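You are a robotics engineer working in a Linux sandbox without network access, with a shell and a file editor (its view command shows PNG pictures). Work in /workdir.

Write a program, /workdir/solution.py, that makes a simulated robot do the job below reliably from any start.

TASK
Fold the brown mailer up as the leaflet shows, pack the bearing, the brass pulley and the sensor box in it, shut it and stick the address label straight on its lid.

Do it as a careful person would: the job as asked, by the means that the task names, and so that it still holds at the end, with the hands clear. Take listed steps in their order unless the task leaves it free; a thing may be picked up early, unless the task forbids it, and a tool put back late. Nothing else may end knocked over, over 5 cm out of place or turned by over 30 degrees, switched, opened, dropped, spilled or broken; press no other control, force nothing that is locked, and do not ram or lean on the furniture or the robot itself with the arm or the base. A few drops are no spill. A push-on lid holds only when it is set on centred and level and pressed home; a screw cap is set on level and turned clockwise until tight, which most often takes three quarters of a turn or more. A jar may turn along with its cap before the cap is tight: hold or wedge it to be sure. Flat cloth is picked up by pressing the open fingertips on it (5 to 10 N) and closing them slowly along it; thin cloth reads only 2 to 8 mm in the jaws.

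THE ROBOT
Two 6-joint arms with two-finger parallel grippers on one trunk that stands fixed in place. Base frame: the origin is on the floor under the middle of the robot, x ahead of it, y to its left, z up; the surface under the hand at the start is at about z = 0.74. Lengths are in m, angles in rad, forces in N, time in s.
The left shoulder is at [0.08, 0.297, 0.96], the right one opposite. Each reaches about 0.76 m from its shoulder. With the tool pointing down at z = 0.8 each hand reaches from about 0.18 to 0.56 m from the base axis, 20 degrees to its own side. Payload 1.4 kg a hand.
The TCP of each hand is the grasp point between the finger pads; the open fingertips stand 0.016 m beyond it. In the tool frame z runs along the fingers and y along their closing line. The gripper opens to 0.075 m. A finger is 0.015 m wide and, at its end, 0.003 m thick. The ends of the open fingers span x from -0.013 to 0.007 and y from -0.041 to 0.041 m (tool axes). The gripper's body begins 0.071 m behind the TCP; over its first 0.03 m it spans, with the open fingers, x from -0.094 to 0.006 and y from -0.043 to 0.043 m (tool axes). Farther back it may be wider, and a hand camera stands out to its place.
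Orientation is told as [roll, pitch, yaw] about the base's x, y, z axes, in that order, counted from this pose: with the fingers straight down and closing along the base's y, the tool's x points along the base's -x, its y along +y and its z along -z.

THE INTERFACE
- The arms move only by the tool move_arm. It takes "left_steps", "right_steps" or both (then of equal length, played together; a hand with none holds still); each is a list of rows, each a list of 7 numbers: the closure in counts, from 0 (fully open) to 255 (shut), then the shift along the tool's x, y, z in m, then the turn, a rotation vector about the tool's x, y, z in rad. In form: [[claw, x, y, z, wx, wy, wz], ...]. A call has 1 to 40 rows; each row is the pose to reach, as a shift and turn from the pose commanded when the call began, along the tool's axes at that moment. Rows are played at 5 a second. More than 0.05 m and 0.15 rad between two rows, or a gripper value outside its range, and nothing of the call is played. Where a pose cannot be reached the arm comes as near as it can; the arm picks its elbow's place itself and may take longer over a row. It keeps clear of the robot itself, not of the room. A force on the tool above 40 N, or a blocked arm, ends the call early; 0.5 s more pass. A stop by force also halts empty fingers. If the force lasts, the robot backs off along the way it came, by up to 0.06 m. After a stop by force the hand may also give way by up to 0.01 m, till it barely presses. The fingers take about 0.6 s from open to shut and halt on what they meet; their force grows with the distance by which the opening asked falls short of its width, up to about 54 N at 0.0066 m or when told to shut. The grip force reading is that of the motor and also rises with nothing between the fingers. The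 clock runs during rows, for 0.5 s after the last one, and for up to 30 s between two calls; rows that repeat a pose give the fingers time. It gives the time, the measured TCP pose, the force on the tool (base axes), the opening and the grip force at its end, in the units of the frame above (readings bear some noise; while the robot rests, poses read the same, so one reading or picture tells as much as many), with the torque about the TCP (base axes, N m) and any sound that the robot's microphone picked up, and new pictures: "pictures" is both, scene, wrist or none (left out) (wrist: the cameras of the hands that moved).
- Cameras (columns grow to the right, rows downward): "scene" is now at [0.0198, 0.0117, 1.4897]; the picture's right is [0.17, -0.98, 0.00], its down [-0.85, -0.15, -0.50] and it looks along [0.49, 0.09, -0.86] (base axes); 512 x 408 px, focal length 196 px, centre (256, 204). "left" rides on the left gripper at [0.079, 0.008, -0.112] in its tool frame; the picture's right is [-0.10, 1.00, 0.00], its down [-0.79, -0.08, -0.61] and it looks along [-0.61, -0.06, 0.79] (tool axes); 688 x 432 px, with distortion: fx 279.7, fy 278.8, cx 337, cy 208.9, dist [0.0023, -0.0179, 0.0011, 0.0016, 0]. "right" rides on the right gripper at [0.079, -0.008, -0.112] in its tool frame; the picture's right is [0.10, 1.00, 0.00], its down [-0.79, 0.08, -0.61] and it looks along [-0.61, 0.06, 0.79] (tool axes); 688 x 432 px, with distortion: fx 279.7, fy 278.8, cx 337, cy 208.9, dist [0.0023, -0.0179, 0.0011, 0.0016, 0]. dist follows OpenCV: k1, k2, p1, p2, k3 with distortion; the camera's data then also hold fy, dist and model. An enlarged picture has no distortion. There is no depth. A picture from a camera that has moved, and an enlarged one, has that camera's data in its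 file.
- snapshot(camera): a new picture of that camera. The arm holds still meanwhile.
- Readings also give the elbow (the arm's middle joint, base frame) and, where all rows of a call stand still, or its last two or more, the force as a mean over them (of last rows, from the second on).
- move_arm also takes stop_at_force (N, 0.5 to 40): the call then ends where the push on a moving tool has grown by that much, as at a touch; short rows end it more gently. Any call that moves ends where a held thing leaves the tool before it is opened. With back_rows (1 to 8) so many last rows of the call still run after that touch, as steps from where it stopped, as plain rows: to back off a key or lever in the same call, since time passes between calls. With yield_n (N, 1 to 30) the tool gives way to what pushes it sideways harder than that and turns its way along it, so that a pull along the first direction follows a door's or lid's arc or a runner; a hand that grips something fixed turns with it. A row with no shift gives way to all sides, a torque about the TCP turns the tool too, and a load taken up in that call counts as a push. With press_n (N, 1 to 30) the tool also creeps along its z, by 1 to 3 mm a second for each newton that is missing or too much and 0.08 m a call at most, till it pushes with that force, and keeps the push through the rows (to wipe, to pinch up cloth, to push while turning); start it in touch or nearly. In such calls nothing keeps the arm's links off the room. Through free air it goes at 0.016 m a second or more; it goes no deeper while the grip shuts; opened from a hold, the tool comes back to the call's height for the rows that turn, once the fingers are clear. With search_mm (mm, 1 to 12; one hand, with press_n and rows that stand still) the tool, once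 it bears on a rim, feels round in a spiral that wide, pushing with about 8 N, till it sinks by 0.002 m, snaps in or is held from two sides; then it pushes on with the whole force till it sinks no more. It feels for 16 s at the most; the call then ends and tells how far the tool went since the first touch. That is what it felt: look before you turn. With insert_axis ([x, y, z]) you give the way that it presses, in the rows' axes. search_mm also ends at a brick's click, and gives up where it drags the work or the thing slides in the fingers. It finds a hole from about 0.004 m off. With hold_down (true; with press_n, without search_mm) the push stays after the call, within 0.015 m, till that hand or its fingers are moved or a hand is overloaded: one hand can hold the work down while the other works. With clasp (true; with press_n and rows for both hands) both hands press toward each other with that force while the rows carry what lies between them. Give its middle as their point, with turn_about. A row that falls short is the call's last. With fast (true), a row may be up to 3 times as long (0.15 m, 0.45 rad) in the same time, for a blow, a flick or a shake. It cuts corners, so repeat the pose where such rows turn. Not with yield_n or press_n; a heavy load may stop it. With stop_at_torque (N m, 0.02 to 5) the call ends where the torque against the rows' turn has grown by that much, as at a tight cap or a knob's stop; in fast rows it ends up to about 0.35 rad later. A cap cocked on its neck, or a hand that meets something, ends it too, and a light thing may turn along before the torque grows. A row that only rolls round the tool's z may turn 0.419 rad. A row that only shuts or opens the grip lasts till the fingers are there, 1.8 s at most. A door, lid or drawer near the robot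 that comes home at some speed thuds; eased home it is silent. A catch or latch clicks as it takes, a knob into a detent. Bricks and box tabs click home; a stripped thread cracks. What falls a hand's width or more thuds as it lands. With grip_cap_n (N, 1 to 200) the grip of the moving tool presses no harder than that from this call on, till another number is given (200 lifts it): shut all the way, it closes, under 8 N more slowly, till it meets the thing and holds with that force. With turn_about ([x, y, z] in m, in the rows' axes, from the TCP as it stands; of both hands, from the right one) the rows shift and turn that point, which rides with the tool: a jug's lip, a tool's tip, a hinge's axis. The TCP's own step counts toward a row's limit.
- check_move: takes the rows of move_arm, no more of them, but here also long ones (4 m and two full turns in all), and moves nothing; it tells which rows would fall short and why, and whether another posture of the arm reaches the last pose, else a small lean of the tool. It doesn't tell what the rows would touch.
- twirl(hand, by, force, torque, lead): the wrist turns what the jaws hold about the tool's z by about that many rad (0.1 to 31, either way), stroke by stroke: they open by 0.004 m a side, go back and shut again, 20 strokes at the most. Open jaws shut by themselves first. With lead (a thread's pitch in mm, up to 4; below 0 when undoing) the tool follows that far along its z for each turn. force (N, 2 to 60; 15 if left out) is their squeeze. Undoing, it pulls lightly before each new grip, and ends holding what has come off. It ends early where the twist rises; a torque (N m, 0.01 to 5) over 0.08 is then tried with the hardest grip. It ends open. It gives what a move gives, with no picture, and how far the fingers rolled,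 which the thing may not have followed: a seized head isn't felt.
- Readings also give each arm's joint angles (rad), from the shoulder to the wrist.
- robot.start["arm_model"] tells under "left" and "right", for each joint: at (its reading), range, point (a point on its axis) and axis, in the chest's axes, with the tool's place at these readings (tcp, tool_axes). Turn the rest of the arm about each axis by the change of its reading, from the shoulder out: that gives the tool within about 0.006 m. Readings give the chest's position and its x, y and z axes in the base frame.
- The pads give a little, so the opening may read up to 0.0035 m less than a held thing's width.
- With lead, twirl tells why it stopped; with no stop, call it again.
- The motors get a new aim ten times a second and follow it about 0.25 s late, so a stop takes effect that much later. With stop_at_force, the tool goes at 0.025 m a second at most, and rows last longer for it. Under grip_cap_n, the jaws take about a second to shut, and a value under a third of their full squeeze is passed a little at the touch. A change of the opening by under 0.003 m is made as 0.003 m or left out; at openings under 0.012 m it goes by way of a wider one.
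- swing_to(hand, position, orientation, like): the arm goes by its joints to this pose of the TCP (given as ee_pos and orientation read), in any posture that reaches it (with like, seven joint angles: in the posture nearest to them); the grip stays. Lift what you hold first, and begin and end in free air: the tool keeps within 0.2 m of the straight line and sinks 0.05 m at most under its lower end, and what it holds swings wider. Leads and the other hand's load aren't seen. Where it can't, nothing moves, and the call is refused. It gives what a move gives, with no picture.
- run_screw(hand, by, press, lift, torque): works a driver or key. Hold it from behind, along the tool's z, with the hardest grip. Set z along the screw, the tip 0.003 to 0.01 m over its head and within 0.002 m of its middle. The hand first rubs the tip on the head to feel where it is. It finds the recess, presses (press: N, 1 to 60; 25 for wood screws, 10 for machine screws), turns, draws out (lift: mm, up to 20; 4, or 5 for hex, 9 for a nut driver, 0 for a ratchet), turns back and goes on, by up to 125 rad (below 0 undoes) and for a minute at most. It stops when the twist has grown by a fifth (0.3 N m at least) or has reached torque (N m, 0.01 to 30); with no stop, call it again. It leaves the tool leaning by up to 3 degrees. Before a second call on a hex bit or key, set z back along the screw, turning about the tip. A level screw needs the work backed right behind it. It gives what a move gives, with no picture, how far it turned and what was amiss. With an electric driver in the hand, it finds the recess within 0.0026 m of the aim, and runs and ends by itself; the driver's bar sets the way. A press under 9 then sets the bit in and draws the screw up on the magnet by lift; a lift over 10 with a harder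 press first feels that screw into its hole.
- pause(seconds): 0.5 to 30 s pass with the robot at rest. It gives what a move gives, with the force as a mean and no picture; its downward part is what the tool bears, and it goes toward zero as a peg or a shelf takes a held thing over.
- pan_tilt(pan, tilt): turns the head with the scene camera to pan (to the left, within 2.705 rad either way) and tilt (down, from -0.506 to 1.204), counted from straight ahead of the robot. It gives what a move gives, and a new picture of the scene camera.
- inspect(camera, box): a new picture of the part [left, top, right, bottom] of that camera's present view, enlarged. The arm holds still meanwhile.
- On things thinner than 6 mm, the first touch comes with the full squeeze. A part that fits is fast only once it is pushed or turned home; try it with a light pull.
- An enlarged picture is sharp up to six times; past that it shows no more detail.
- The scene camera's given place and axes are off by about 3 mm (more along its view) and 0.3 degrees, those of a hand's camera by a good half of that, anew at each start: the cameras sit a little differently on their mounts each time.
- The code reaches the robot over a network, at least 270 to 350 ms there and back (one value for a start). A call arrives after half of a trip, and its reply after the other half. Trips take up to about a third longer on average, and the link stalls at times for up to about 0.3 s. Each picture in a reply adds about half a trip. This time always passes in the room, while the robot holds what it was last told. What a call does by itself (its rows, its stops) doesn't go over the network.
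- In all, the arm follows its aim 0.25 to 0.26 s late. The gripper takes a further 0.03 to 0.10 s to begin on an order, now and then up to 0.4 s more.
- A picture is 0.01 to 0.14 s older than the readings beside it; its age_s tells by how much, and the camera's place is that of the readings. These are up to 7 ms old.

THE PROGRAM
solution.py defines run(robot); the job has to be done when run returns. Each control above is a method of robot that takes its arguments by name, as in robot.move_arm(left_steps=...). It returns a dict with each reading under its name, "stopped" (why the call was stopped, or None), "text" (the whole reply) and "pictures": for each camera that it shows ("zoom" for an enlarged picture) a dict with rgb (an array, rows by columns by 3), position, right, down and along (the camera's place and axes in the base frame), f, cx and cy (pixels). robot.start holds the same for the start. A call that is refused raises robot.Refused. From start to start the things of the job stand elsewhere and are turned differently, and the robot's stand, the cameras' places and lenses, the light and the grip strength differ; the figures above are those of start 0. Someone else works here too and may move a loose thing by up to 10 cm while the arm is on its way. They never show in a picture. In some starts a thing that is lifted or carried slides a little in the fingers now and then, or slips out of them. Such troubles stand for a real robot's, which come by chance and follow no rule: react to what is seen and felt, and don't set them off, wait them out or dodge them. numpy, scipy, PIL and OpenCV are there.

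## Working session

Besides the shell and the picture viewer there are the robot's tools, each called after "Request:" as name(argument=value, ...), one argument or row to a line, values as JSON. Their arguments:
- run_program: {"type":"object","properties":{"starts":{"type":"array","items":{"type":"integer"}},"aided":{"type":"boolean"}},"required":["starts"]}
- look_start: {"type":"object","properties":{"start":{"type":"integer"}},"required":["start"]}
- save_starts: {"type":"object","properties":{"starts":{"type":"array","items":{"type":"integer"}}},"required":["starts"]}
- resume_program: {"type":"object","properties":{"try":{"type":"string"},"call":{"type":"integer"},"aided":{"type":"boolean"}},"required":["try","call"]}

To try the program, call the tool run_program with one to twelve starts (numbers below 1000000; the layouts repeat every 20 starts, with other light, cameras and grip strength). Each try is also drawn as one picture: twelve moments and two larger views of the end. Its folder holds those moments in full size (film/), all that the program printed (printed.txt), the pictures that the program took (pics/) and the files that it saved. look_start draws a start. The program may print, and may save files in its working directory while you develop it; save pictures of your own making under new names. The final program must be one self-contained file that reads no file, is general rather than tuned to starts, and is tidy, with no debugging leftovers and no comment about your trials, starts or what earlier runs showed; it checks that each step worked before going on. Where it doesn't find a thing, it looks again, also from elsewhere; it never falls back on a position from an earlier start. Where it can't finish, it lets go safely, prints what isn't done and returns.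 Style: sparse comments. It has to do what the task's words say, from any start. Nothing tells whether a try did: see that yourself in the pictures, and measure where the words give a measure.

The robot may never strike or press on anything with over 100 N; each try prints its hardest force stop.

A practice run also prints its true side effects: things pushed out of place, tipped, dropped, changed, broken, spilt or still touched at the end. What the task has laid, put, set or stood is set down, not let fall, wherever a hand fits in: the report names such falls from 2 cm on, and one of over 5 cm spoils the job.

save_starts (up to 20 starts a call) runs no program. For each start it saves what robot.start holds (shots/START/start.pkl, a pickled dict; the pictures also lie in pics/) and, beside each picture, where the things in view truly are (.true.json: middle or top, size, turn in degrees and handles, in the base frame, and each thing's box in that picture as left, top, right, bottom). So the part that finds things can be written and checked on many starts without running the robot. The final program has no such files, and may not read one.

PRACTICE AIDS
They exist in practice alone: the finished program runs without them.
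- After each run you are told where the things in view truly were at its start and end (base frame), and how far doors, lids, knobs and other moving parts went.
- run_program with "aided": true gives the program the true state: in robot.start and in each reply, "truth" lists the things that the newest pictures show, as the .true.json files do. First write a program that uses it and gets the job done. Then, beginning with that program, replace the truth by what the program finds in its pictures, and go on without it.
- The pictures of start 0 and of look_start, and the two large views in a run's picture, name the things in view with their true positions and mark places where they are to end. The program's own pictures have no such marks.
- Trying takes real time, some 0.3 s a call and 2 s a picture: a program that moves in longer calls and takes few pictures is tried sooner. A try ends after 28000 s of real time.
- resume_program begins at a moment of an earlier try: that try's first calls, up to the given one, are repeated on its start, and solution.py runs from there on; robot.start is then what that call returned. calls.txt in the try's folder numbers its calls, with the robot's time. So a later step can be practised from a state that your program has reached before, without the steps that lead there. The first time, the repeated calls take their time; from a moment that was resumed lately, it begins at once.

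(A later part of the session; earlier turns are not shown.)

View /workdir/runs/084_start22/film.png

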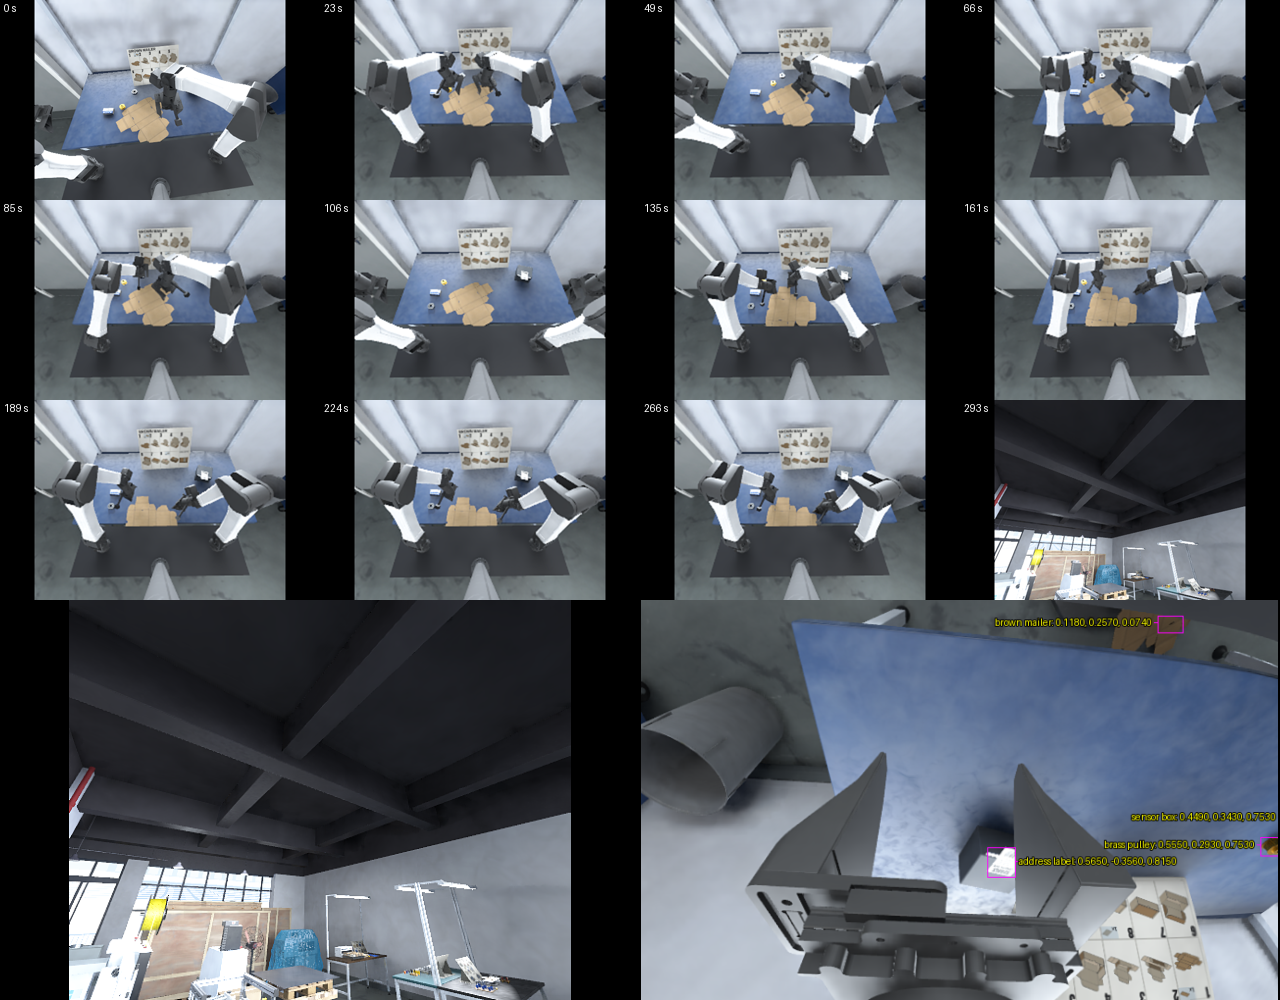

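```bash
cd /workdir; ls; wc -l src/*.py; cat mk; cat src/a_core.py
```

```text
__pycache__
dev
lg
lq
mk
pics
runs
shots
solution.py
src
src_old1
start0
wz
   268 src/a_core.py
   346 src/b_see.py
   421 src/c_fold.py
   177 src/d_pack.py
    96 src/e1.py
    86 src/e2.py
   102 src/e3.py
    88 src/e4.py
   174 src/e5.py
    26 src/e6.py
    27 src/e7.py
    24 src/e8.py
    15 src/e9.py
   260 src/e_job.py
   131 src/x_dbg.py
  2241 total
#!/bin/bash
cd /workdir; (cat src/a_core.py src/b_see.py src/c_fold.py src/d_pack.py src/e_job.py src/x_dbg.py; echo; echo "$2"; echo "def run(robot): staged(robot, STAGES, '$1')") > solution.py; python3 -m py_compile solution.py; python3 -m pyflakes solution.py 2>/dev/null | head
import copy
import itertools
import re

import cv2
import numpy as np
from scipy.optimize import least_squares
from scipy.spatial.transform import Rotation

X, Y, Z = np.eye(3)
MM = 0.001
DEG = np.pi / 180
TABLE = 0.74
HANDS = ('left', 'right')
SIDE = {'left': 1, 'right': -1}
OTHER = {'left': 'right', 'right': 'left'}


class Failed(Exception):
    pass


# ---------------------------------------------------------------- geometry

DOWN = np.diag([-1.0, 1.0, -1.0])


def rot(v):
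    return Rotation.from_rotvec(v).as_matrix()


def rotvec(R):
    return Rotation.from_matrix(R).as_rotvec()


def unit(v):
    return np.asarray(v, float) / np.linalg.norm(v)


def units(V):
    return V / (np.linalg.norm(V, axis=-1, keepdims=True) + 1e-12)


def wrap(a, period=2 * np.pi):
    return (a + period / 2) % period - period / 2


def heading(a):
    return np.array([np.cos(a), np.sin(a), 0.0])


def tool(yaw=0.0, lean=None, by=0.0):
    """Fingers down and turned by yaw, then the hand's body leant toward `lean`."""
    R = rot(Z * yaw) @ DOWN
    return R if lean is None else rot(np.cross(Z, unit(lean)) * by) @ R


# ---------------------------------------------------------------- arm model

TIP = 0.016
OPEN = 0.075
WRIST = np.array([-0.044, 0.0, -0.1663 - TIP])
UPPER, FORE, CRANK, HAND = 0.264, 0.2522, 0.2402, 0.074
LIMITS = np.array([[-2.58, 3.02], [-1.536, 2.059], [0.035, 3.054],
                   [-1.536, 1.536], [-1.536, 1.536], [-2.059, 2.059]])
STIFFNESS = np.array([70.0, 75.0, 65.0, 10.0, 10.0, 10.0])


def shoulder(h):
    return np.array([0.06, 0.3 * SIDE[h], 0.96])


def forward(h, q):
    """Fingertip place, tool axes, and each joint's point and axis."""
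    f = heading(-SIDE[h] * q[0])
    n = np.array([-f[1], f[0], 0.0])

    def link(a):
        return np.sin(a) * f + np.cos(a) * Z

    pitch = q[1] + q[2] + q[3]
    s = shoulder(h) + 0.02 * f
    e = s + UPPER * link(q[1])
    w = e + FORE * link(q[1] + q[2] - CRANK)
    p = w + HAND * link(pitch)
    z = np.cos(q[4]) * link(pitch) + np.sin(q[4]) * n
    a = link(pitch - np.pi / 2)
    x = -np.cos(q[5]) * a - np.sin(q[5]) * np.cross(z, a)
    R = np.column_stack([x, np.cross(z, x), z])
    return p - R @ WRIST, R, np.array([shoulder(h), s, e, w, p, p]), np.array([-SIDE[h] * Z, n, n, n, a, z])


def inverse(h, p, R):
    """Joint angles and their least margin to a limit (negative: out of reach)."""
    w = p + R @ WRIST - shoulder(h)
    az = np.arctan2(w[1], w[0])
    f = heading(az)
    z = R[:, 2]
    pitch = np.arctan2(z @ f, z[2]) % (2 * np.pi)
    e = np.sin(pitch) * Z - np.cos(pitch) * f
    a = w @ f - 0.02 - HAND * np.sin(pitch), w[2] - HAND * np.cos(pitch)
    d = np.hypot(*a)
    bend = np.arccos(np.clip((d * d - UPPER ** 2 - FORE ** 2) / (2 * UPPER * FORE), -1, 1))
    lift = np.arctan2(*a) - np.arctan2(FORE * np.sin(bend), UPPER + FORE * np.cos(bend))
    q = np.array([-SIDE[h] * az, lift, bend + CRANK, pitch - lift - bend - CRANK,
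                  np.arcsin(np.clip(z[1] * f[0] - z[0] * f[1], -1, 1)),
                  np.arctan2(R[:, 1] @ e, -R[:, 0] @ e)])
    return q, min((q - LIMITS[:, 0]).min(), (LIMITS[:, 1] - q).min(), 8 * (UPPER + FORE - d))


class Aim:
    """Where the point between the fingertips is to be, with the opening and the push to exert."""

    def __init__(self, p, R, gap, push=(0, 0, 0), twist=(0, 0, 0)):
        self.p, self.R, self.gap = np.array(p, float), R, gap
        self.push, self.twist = np.array(push, float), np.array(twist, float)

    def but(self, shift=0.0, **new):
        a = Aim(**{**vars(self), **new})
        a.p = a.p + shift
        return a

    def toward(self, b, t):
        def mix(u, v):
            return u + (v - u) * t
        return Aim(mix(self.p, b.p), self.R @ rot(rotvec(self.R.T @ b.R) * t), mix(self.gap, b.gap),
                   mix(self.push, b.push), mix(self.twist, b.twist))


class Arms:
    """Moves the soft arms in true coordinates, allowing for joint errors and joint springs."""

    def __init__(self, robot):
        self.robot = robot
        self.reply = robot.start
        self.offset = {h: np.zeros(6) for h in HANDS}
        self.trim = {h: np.zeros(6) for h in HANDS}
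        self.shift = np.zeros(3)
        self.sent, self.aim = {}, {}
        self.clicked = False
        for h in HANDS:
            self.resync(h, self.gap(h))

    def read(self, h):
        R = Rotation.from_euler('xyz', self.reply[h + '_orientation']).as_matrix() @ DOWN
        return np.array(self.reply[h + '_ee_pos']) + TIP * R[:, 2], R

    def joints(self, h):
        return inverse(h, *self.read(h))[0]

    def pose(self, h):
        p, R = forward(h, self.joints(h) + self.offset[h])[:2]
        return p + self.shift, R

    def gap(self, h):
        return self.reply[h + '_finger_gap']

    def force(self, h):
        return np.array(self.reply[h + '_ft_force'])

    def resync(self, h, gap):
        self.sent[h] = self.read(h)
        self.aim[h] = Aim(*self.pose(h), gap)
        self.trim[h] = np.zeros(6)

    def command(self, h, a):
        q = inverse(h, a.p - self.shift, a.R)[0]
        p, _, points, axes = forward(h, q)
        load = np.cross(axes, p - points) @ a.push + axes @ a.twist
        q = q - self.offset[h] + self.trim[h] + load / STIFFNESS
        p, R = forward(h, np.clip(q, LIMITS[:, 0] + 0.01, LIMITS[:, 1] - 0.01))[:2]
        return p, R

    def swing(self, h, a):
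        self.trim[h] = np.zeros(6)
        p, R = self.command(h, a)
        self.reply = self.robot.swing_to(hand=h, position=(p - TIP * R[:, 2]).tolist(),
                                         orientation=Rotation.from_matrix(R @ DOWN).as_euler('xyz').tolist())
        self.sent[h], self.aim[h] = (p, R), a.but(gap=self.aim[h].gap)

    def count(self, h, a, b, step, turn):
        was, now = self.command(h, a), self.command(h, b)
        n = max(np.linalg.norm(b.p - a.p) / step, np.linalg.norm(now[0] - was[0]) / 0.04,
                np.linalg.norm(rotvec(was[1].T @ now[1])) / turn, np.linalg.norm(b.push - a.push) / 5)
        return max(1, int(np.ceil(n - 1e-6)))

    def plan(self, ways, step, turn):
        """Rows for each hand; ways with equally many aims keep in step."""
        legs = {h: list(zip([self.aim[h]] + way[:-1], way)) for h, way in ways.items()}
        counts = {h: [self.count(h, a, b, step, turn) for a, b in legs[h]] for h in ways}
        if len(set(map(len, ways.values()))) == 1:
            counts = dict.fromkeys(ways, np.max(list(counts.values()), 0))
        rows = {h: [] for h in ways}
        for h in ways:
            p, R = self.sent[h]
            for (a, b), n in zip(legs[h], counts[h]):
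                for k in range(1, n + 1):
                    c = a.toward(b, k / n)
                    q, Q = self.command(h, c)
                    spin = rotvec(R.T @ Q)
                    far = np.linalg.norm(q - p) + TIP * np.linalg.norm(spin)
                    m = int(max(far / 0.048, np.linalg.norm(spin) / 0.145)) + 1
                    rows[h] += [(c, p + (q - p) * j / m, R @ rot(spin * j / m)) for j in range(1, m + 1)]
                    p, R = q, Q
        return rows

    def play(self, rows, pictures, options):
        """Sends the rows; returns how many of them were played before a stop, or None if there was none."""
        n = max(map(len, rows.values()))
        for r in rows.values():
            r += r[-1:] * (n - len(r))
        for i in range(0, n, 40):
            steps = {}
            for h, r in rows.items():
                p, R = self.sent[h]
                steps[h + '_steps'] = [
                    [int(round(255 * np.clip(1 - a.gap / OPEN, 0, 1)))]
                    + (R.T @ (q - TIP * Q[:, 2] - p) + TIP * Z).tolist() + rotvec(R.T @ Q).tolist()
                    for a, q, Q in r[i:i + 40]]
            self.reply = self.robot.move_arm(pictures=pictures if i + 40 >= n else 'none', **steps, **options)
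            stop = self.reply['stopped']
            self.clicked |= 'click' in self.reply['text']
            row = re.search(r'row (\d+)', stop or '')
            last = min(n, i + (int(row[1]) if row else 40)) - 1
            short = [line for line in self.reply['text'].split('\n') if 'short by' in line]
            for h, r in rows.items():
                self.aim[h], self.sent[h] = r[last][0], r[last][1:]
            for h in HANDS:
                if stop or any(line.startswith(h) for line in short):
                    self.sent[h] = self.read(h)
            if short or stop:  #DBG
                print('!!', (stop or '')[:90], last, 'of', n, [l[:5] + l[56:220] for l in short])  #DBG
            if stop or short and i + 40 < n:
                return last
        return None

    def go(self, ways, step=0.035, turn=0.135, pictures='none', resume=2, **options):
        """Plays a list of aims for each hand given; after a stop the pushes are taken up again, a little eased."""
        rows = self.plan(ways, step, turn)
        done = self.play(rows, pictures, options)
        if done is None:
            return True
        hit = [h for h in HANDS if h + ' hand' in (self.reply['stopped'] or '')]
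        was = dict(self.aim)
        for h in HANDS:
            self.resync(h, was[h].gap)
        if not resume:
            return False

        def eased(h, a):
            return a.but(push=a.push * 0.8) if h in hit and np.linalg.norm(a.push) > 9 else a

        again = {h: [was[h].but(push=was[h].push / 5), eased(h, was[h])] for h in HANDS if h in ways or was[h].push.any()}
        for h in again:
            again[h] += [eased(h, a) for a, _, _ in rows[h][done:]] if h in ways else again[h][-1:] * (max(map(len, rows.values())) - done)
        return self.go(again, step, turn, pictures, resume - 1, **options)

    def settle(self, *hands, within=1.2 * MM, tries=2, **options):
        """Trims away the lag that friction leaves in free air."""
        for _ in range(tries):
            off = [h for h in hands if np.linalg.norm(self.pose(h)[0] - self.aim[h].p) > within]
            if not off:
                return
            for h in off:
                a = self.aim[h]
                lag = inverse(h, a.p - self.shift, a.R)[0] - self.offset[h] - self.joints(h)
                self.trim[h] = np.clip(self.trim[h] + lag, -0.025, 0.025)
            self.go({h: [self.aim[h]] for h in off}, **options)
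```

```bash
cd /workdir; cat src/b_see.py
```

```text
# ---------------------------------------------------------------- cameras

class View:
    """A picture and the camera that took it."""

    def __init__(self, picture, card=None):
        self.rgb = np.asarray(picture['rgb'])
        self.at = np.array(picture['position'], float)
        self.R = Rotation.from_matrix(np.column_stack([picture[k] for k in ('right', 'down', 'along')])).as_matrix()
        self.f = np.array([picture['f'], picture.get('fy') or picture['f']])
        self.c = np.array([picture['cx'], picture['cy']]) - 0.5
        self.dist = picture.get('dist')
        self.size = np.array(self.rgb.shape[1::-1])
        im = cv2.GaussianBlur(self.rgb.astype(np.float32), (0, 0), 0.7)
        self.warmth = (im[..., 0] - im[..., 2]) / (im[..., 0] + im[..., 2] + 40)
        self.brown = np.clip(8 * (self.warmth + 0.15 - (card or np.percentile(self.warmth, 96))), -1, 1)

    def pixel(self, P, at=None, R=None):
        v = (P - (self.at if at is None else at)) @ (self.R if R is None else R)
        z = np.maximum(v[..., 2], 1e-3)
        x, y = v[..., 0] / z, v[..., 1] / z
        if self.dist is not None:
            k1, k2, p1, p2, k3 = self.dist
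            r = np.minimum(x * x + y * y, 2.6)
            g = 1 + r * (k1 + r * (k2 + r * k3))
            x, y = x * g + 2 * p1 * x * y + p2 * (r + 2 * x * x), y * g + p1 * (r + 2 * y * y) + 2 * p2 * x * y
        return np.stack([x, y], -1) * self.f + self.c

    def inside(self, q, margin=0):
        return ((q > margin) & (q < self.size - 1 - margin)).all(-1)

    def plan(self, image, centre, half, step):
        """The image as if seen from straight above, at the height of `centre`; rows run along x."""
        return sample(image, self.pixel(centre + grid(half, step)))

    def cast(self, P, z=TABLE):
        """Where the sight lines through these points meet a level plane."""
        return self.at + (P - self.at) * ((z - self.at[2]) / (P[..., 2:] - self.at[2]))


class Eye:
    """The head camera, turned to the table."""

    def __init__(self, robot):
        self.robot = robot
        picture = robot.pan_tilt(pan=0, tilt=1.1)['pictures']['scene']
        self.card = np.percentile(View(picture).warmth, 99.3)
        self.wide = View(picture, self.card)

    def zoom(self, centre, radius):
        q, size = self.wide.pixel(centre + radius * np.array([X, -X, Y, -Y])), self.wide.size
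        half = size * np.clip((np.ptp(q, axis=0) / size).max(), 1 / 6, 1) / 2
        mid = np.clip((q.min(0) + q.max(0)) / 2, half, size - half)
        return View(self.robot.inspect(camera='scene', box=[round(k) for k in (*mid - half, *mid + half)])['pictures']['zoom'], self.card)


def grid(half, step):
    k = np.arange(-round(half / step), round(half / step) + 1) * step
    return k[:, None, None] * X + k[:, None] * Y


def best_match(image, template, yaws, step, method):
    """The score, shift from the image's middle and yaw at which the template fits best."""
    found = []
    for yaw in yaws:
        score = cv2.matchTemplate(image, template(yaw).astype(np.float32), method)
        k = np.unravel_index(score.argmax(), score.shape)
        found.append((score[k], np.r_[k - (np.array(score.shape) - 1) / 2, 0] * step, yaw))
    return max(found, key=lambda f: f[0])


def sample(image, q):
    m = np.clip(q, -1e4, 1e4).astype(np.float32).reshape(len(q), -1, 2)
    return cv2.remap(image, m, None, cv2.INTER_LINEAR).reshape(q.shape[:-1] + image.shape[2:])


def seek_edges(view, q, n, reach):
    """Where card gives way to background along each normal."""
    d = np.arange(-reach - 2, reach + 2.01, 0.5)
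    s = sample(view.brown, q[:, None] + n[:, None] * d[None, :, None])
    sharp = np.maximum(s[:, 2:-6] - s[:, 6:-2], 0)
    k = (s[:, :-8] - s[:, 8:] + sharp).argmax(1)
    i, d = np.arange(len(k)), d[4:-4]
    found = (s[i, k] > 0.15) & (s[i, k + 8] < -0.15) & view.inside(q, reach + 3)
    w = sharp ** 2 * (abs(d[None] - d[k][:, None]) <= 2)
    return q + n * ((w * d).sum(1) / (w.sum(1) + 1e-9))[:, None], found


def robust_step(f, x, prior, scale):
    r = f(x)
    J = np.stack([(f(x + e * 1e-5) - r) / 1e-5 for e in np.eye(len(x))], 1)
    w = 1 / (1 + (r / scale) ** 2)
    H = J.T @ (J * w[:, None]) + np.diag(prior)
    return x - np.linalg.solve(H, J.T @ (w * r)), r, H


# ---------------------------------------------------------------- finding the mailer

CARD = 2.6 * MM
PANELS = {  # the panel it hangs on, the hinge's axis and place, and the outline, in mm on the flat blank
    'base': (None, X, 0, [(88.3, -51.5), (88.3, 51.5)]),
    'front': ('base', -X, 51.5, [(0, -95), (7.5, -98.5), (11.5, -105.7), (86, -105.7), (86, -51.5)]),
    'back': ('base', X, 51.5, [(86, 51.5), (86, 104.5)]),
    'lid': ('back', X, 104.5, [(78.5, 104.5), (78.5, 204.5)]),
    'flap': ('lid', X, 204.5, [(73, 204.5), (73, 231), (71.2, 239.5), (65.7, 247.4), (58, 251.7), (50, 253.2)]),
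    'front ear': ('front', -Y, 85, [(85, -103.6), (107.5, -102.3), (133.3, -87.5), (133.3, -59.5), (129.5, -55.2), (85, -55.2)]),
    'back ear': ('back', -Y, 85, [(85, 55.2), (129.5, 55.2), (133.3, 59.5), (133.3, 87.5), (107.5, 102), (85, 103.3)]),
    'wing': ('lid', -Y, 77, [(77, 107.5), (80.5, 107.5), (92.8, 112.9), (100.8, 119.5), (110.5, 131.5), (122, 150.9), (122, 183), (77, 199.7)]),
    'outer': ('base', -Y, 88.3, [(88.3, -53.6), (141.5, -53.6), (141.5, 53.6), (88.3, 53.6)]),
    'top': ('outer', -Y, 141.5, [(141.5, -49.5), (148, -49.2), (148, 49.2), (141.5, 49.5)]),
    'inner': ('top', -Y, 148, [(148, -49.2), (200.5, -46.2), (200.5, 46.2), (148, 49.2)])}


class Box:
    """A place on the table. For the mailer, u runs to its right and v toward its lid, from the middle of its base."""

    def __init__(self, centre, yaw):
        self.centre, self.yaw = np.array([centre[0], centre[1], TABLE]), yaw
        self.R = rot(Z * yaw)
        self.u, self.v = self.R[:, 0], self.R[:, 1]

    def at(self, u, v, z=0.0):
        return self.centre + self.R @ np.array([u, v, z]) * MM


def outlines(box, folds, eye=None):
    """The corners of each panel's half, on the face turned to the eye. Folds are in degrees, by panel or by hand and panel."""
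    shapes = []
    for h in HANDS:
        M, poses = box.R * [-SIDE[h], 1, 1], {None: (np.eye(3), 0 * Z)}
        for name, (parent, axis, place, corners) in PANELS.items():
            R, p = poses[parent]
            hinge, turn = place * np.cross(Z, axis), rot(axis * folds.get(f'{h} {name}', folds.get(name, 0)) * DEG)
            R, p = poses[name] = R @ turn, p + R @ (hinge - turn @ hinge)
            if axis[0]:
                corners = corners + [(0, corners[-1][1]), (0, corners[0][1])]
            P = box.centre + (np.array(corners) @ R.T[:2] + p + 1.3 * Z) @ M.T * MM
            face = M @ R[:, 2]
            shapes.append(P if eye is None else P + 1.1 * MM * face * np.sign((eye - P[0]) @ face))
    return shapes


def corners_on(P, centre, half, step):
    return np.round(((P - centre)[:, 1::-1] / step + round(half / step)) * 16).astype(np.int32)


def shadow(view, shapes, centre, half, step):
    """The part of the table round `centre` that the shapes hide from the camera."""
    mask = np.zeros((2 * round(half / step) + 1,) * 2, np.uint8)
    for P in shapes:
        cv2.fillPoly(mask, [corners_on(view.cast(P), centre, half, step)], 1, shift=4)
    return mask


class Rim:
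    """Points on those edges of the mailer that a camera sees against the background."""

    def __init__(self, view, box, folds):
        shapes = outlines(box, folds, view.at)
        a, b = self.ends(shapes)
        length = np.linalg.norm(b - a, axis=1)
        counts = np.where(length > 0.009, length // 0.005, 0).astype(int)
        self.edge = np.repeat(np.arange(len(a)), counts)
        self.share = np.concatenate([0.5 + (1 - 0.005 / d) * ((np.arange(n) + 0.5) / n - 0.5) for d, n in zip(length, counts) if n])[:, None]
        P = self.points(shapes)
        ahead = P + ((b - a) / (length[:, None] + 1e-9))[self.edge] * MM
        flat, across = view.cast(P), units(np.cross(view.cast(ahead) - view.cast(P), Z))
        mask = shadow(view, shapes, box.centre, 0.5, MM).astype(np.float32)
        side = sum(sample(mask, (flat - box.centre + k * across)[:, 1::-1] / MM + 500) * -np.sign(k) for k in (-0.004, -0.002, 0.002, 0.004))
        q = view.pixel(P)
        n = units((view.pixel(ahead) - q)[:, ::-1] * [1, -1])
        n *= np.sign(side * (n * (view.pixel(flat + across * MM) - q)).sum(1))[:, None]
        keep = (abs(side) > 1.8) & view.inside(q, 6)
        self.edge, self.share, self.normal = self.edge[keep], self.share[keep], n[keep]

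    def ends(self, shapes):
        return np.vstack(shapes), np.vstack([np.roll(s, -1, 0) for s in shapes])

    def points(self, shapes):
        a, b = self.ends(shapes)
        return a[self.edge] + (b - a)[self.edge] * self.share


def search_mailer(view, guess, folds, reach, turn):
    """The place near the guess where the brown patch has the mailer's shape."""
    step, half = 0.004, 0.28

    def template(yaw):
        mask = shadow(view, outlines(Box(guess.centre, yaw), folds), guess.centre, half, step)
        return 2.0 * mask - cv2.dilate(mask, np.ones((9, 9))) - 0.7 * cv2.erode(mask, np.ones((9, 9)))

    image = view.plan(view.brown, guess.centre, half + reach, step)
    _, shift, yaw = best_match(image, template, guess.yaw + np.arange(-turn, turn + 1, 3) * DEG, step, cv2.TM_CCORR)
    return Box(guess.centre + shift, wrap(yaw))


def fit_mailer(view, box, folds, free=()):
    """Fits the place and the free folds to the edges seen; also gives the share of the edges that were found."""
    def state(x):
        return Box(box.centre[:2] + x[:2], box.yaw + x[2]), {**folds, **{k: folds.get(k, 0) + a / DEG for k, a in zip(free, x[3:])}}

    x = np.zeros(3 + len(free))
    for reach in (12, 10, 8, 6, 4, 3, 3):
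        rim = Rim(view, *state(x))

        def pixels(x):
            return view.pixel(rim.points(outlines(*state(x), view.at)))

        seen, ok = seek_edges(view, pixels(x), rim.normal, reach)
        if ok.sum() < 15:
            return box, folds, 0.0
        for _ in range(2):
            x, r, _ = robust_step(lambda x: ((pixels(x) - seen) * rim.normal).sum(1)[ok], x, [1e4, 1e4, 300] + [60] * len(free), reach / 4)
    return *state(x), (abs(r) < 1.5).sum() / len(ok)


def place_camera(view, box, span):
    """A hand camera's true place, from the outline of the flat blank."""
    shapes = outlines(box, {}, view.at)
    rim, view = Rim(view, box, {}), copy.copy(view)
    P = rim.points(shapes)
    if len(P) < 25:
        return None

    def match(R):
        q = view.pixel(P, R=R)
        return (sample(view.brown, q - 5 * rim.normal) - sample(view.brown, q + 5 * rim.normal)).sum()

    turns = np.arange(-span, span + 0.1)
    at, R = view.at, max((view.R @ rot(np.array([a, b, c]) * DEG) for a in turns for b in turns for c in (-3, 0, 3)), key=match)
    x = np.zeros(6)
    for reach in (12, 10, 8, 6, 4, 3, 3):
        view.at, view.R = at + x[:3], rot(x[3:]) @ R
        rim = Rim(view, box, {})
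        P = rim.points(shapes)
        seen, ok = seek_edges(view, view.pixel(P), rim.normal, reach)
        if ok.sum() < 25:
            return None
        for _ in range(3):
            x, r, H = robust_step(lambda x: ((view.pixel(P, at + x[:3], rot(x[3:]) @ R) - seen) * rim.normal).sum(1)[ok],
                                  x, [1e3] * 3 + [10] * 3, reach / 5)
    return (at + x[:3], rot(x[3:]) @ R, np.linalg.inv(H)) if np.median(abs(r)) < 0.5 else None


class Calibration:
    """Fits both arms' joint errors, their cameras' seats and the head camera's offset to the places found for the hand cameras."""
    SPREAD = np.array(([0.05] * 6 + [0.0015] * 3 + [0.003] * 3) * 2 + [0.005, 0.005, 0.002])

    def __init__(self, arms):
        self.arms, self.shots, self.x = arms, [], np.zeros(27)

    def camera(self, h, q, place, axes, x):
        own = x[12 * HANDS.index(h):]
        p, R = forward(h, q + own[:6])[:2]
        return p + R @ (place + own[6:9]) + x[24:], R @ rot(own[9:12]) @ axes

    def mount(self, h, view):
        p, R = self.arms.read(h)
        return h, self.arms.joints(h), R.T @ (view.at - p), R.T @ view.R

    def correct(self, h, view):
        view.at, view.R = self.camera(*self.mount(h, view), self.x)
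        return view

    def count(self, h):
        return sum(shot[0][0] == h for shot in self.shots)

    def add(self, h, view, box):
        mount = self.mount(h, view)
        fit = place_camera(self.correct(h, view), box, 3 if self.count(h) > 1 else 7)
        if fit is None:
            return
        spread = fit[2] * 0.1 + np.diag([0.001 ** 2] * 3 + [0.0035 ** 2] * 3)
        self.shots.append((mount, fit[0], fit[1], np.linalg.cholesky(np.linalg.inv(spread)).T))

        def miss(x):
            out = [x / self.SPREAD]
            for m, at, R, weight in self.shots:
                p, Q = self.camera(*m, x)
                out.append(weight @ np.r_[p - at, rotvec(Q @ R.T)])
            return np.concatenate(out)

        self.x = least_squares(miss, self.x, loss='soft_l1', f_scale=2.0, x_scale=self.SPREAD).x
        self.arms.offset, self.arms.shift = {'left': self.x[:6], 'right': self.x[12:18]}, self.x[24:]


# ---------------------------------------------------------------- finding the other things

BLUE, WHITE, GREY, DARK, BRASS = np.array([(85, 105, 150), (235, 235, 235), (95, 100, 105), (25, 25, 30), (240, 215, 95)])
LOOKS = {  # the top's height, half the pattern's width, and its patches: colour, half sizes, rounding, middle, depths (mm)
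    'bearing': (18, 30, [((DARK + BLUE) / 2, 0, 0, 23.2, 0, 0, 0, 18), (WHITE, 0, 0, 23.2, 0, 0, 0, 0), (GREY, 0, 0, 19, 0, 0, 0, 0),
                         (WHITE, 0, 0, 13.2, 0, 0, 0, 0), (DARK, 0, 0, 9.6, 0, 0, 0, 0)]),
    'pulley': (26, 30, [(BRASS * 0.6, 0, 0, 21, 0, 0, 8, 26), (BRASS, 0, 0, 21, 0, 0, 8, 8), (BRASS * 0.7, 0, 0, 12, 0, 0, 0, 8),
                        (BRASS, 0, 0, 12, 0, 0, 0, 0), (DARK, 0, 0, 4.8, 0, 0, 0, 0)]),
    'sensor box': (26, 48, [(GREY * 1.2, 39, 22, 0, 0, 0, 0, 26), (WHITE, 39, 22, 0, 0, 0, 0, 0), (BLUE * 1.1, 39, 9, 0, 0, 13, 0, 0),
                            ((BLUE + WHITE) / 2, 33, 5.5, 0, 0, 13, 0, 0), (WHITE * 0.7, 18, 4, 0, -14, -13, 0, 0)]),
    'label': (75, 58, [((GREY + DARK) / 2, 59, 53, 0, 0, 47, 0, 75), (GREY, 59, 53, 0, 0, 47, 0, 0), (WHITE * 0.8, 50, 4, 0, 0, -12, 0, 0),
                       (WHITE, 26, 39, 0, 0, 0, 0, 0), (WHITE * 0.6, 18, 5.5, 0, 0, 29.5, 0, 0), (WHITE * 0.8, 22, 3, 0, 0, 17, 0, 0),
                       (WHITE * 0.7, 18, 6, 0, 0, -23, 0, 0)])}
LEAFLET = 0.19


def spot(view, name, centre, reach, step, yaws, raised=0.0):
    """How well, where and at what yaw the thing's pattern fits best within this reach of the centre."""
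    top, half, patches = LOOKS[name]
    centre = np.r_[centre[:2], TABLE + top * MM + raised]
    slant = (view.at - centre) / (view.at - centre)[2]
    ring = np.array([heading(a) for a in (np.arange(24) + 0.5) * 15 * DEG])

    def template(yaw):
        image = np.full(grid(half * MM, step).shape, BLUE, np.uint8).repeat(3, 0).repeat(3, 1)
        for colour, a, b, radius, u, v, *depths in patches:
            P = (ring * radius + np.sign(ring) * (a, b, 0) + (u, v, 0)) @ rot(Z * yaw).T
            corners = corners_on(np.vstack([P + depth * slant for depth in depths]) * MM, 0, len(image) // 2 * step / 3, step / 3)
            cv2.fillConvexPoly(image, cv2.convexHull(corners), colour.tolist(), shift=4)
        return cv2.GaussianBlur(image, (0, 0), 1.5)[1::3, 1::3]

    image = view.plan(view.rgb.astype(np.float32), centre, half * MM + reach, step)
    score, shift, yaw = best_match(image, template, yaws, step, cv2.TM_CCOEFF_NORMED)
    return score, Box(centre + shift, wrap(yaw))


def find_leaflet(view):
    """The middle of the leaflet's foot, with v pointing behind it."""
    step, half, centre = 0.004, 0.24, np.array([0.68, 0, TABLE])

    def template(yaw):
        u, v, _ = np.moveaxis(grid(half, step) @ rot(Z * yaw), -1, 0)
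        paper = (abs(u) < LEAFLET) & (v > 0) & (v < 0.03)
        frame = (abs(u) < LEAFLET + 0.03) & (abs(v) < 0.03) & ~paper
        return paper / paper.sum() - frame / frame.sum()

    rgb = view.rgb.astype(np.float32)
    image = view.plan(np.minimum(rgb[..., 0], rgb[..., 2]) - abs(rgb[..., 0] - rgb[..., 2]), centre, half + 0.25, step)
    _, shift, yaw = best_match(image, template, np.arange(-120, -59, 2) * DEG, step, cv2.TM_CCORR)
    return Box(centre + shift, yaw)


def table_edge(view, start, way):
    """How far from the start the blue table top can be seen to reach that way."""
    k = np.arange(0, 0.35, 0.002)
    P = start + k[:, None, None] * way + np.arange(-0.15, 0.15, 0.005)[:, None] * np.cross(Z, way) * (1 + 2 * abs(way[0]))
    blue = np.percentile(-sample(view.warmth, view.pixel(P)), 70, axis=1)
    return start + way * k[np.flatnonzero(blue < 0.6 * np.median(blue[:30])).min(initial=len(k) - 1)]
```

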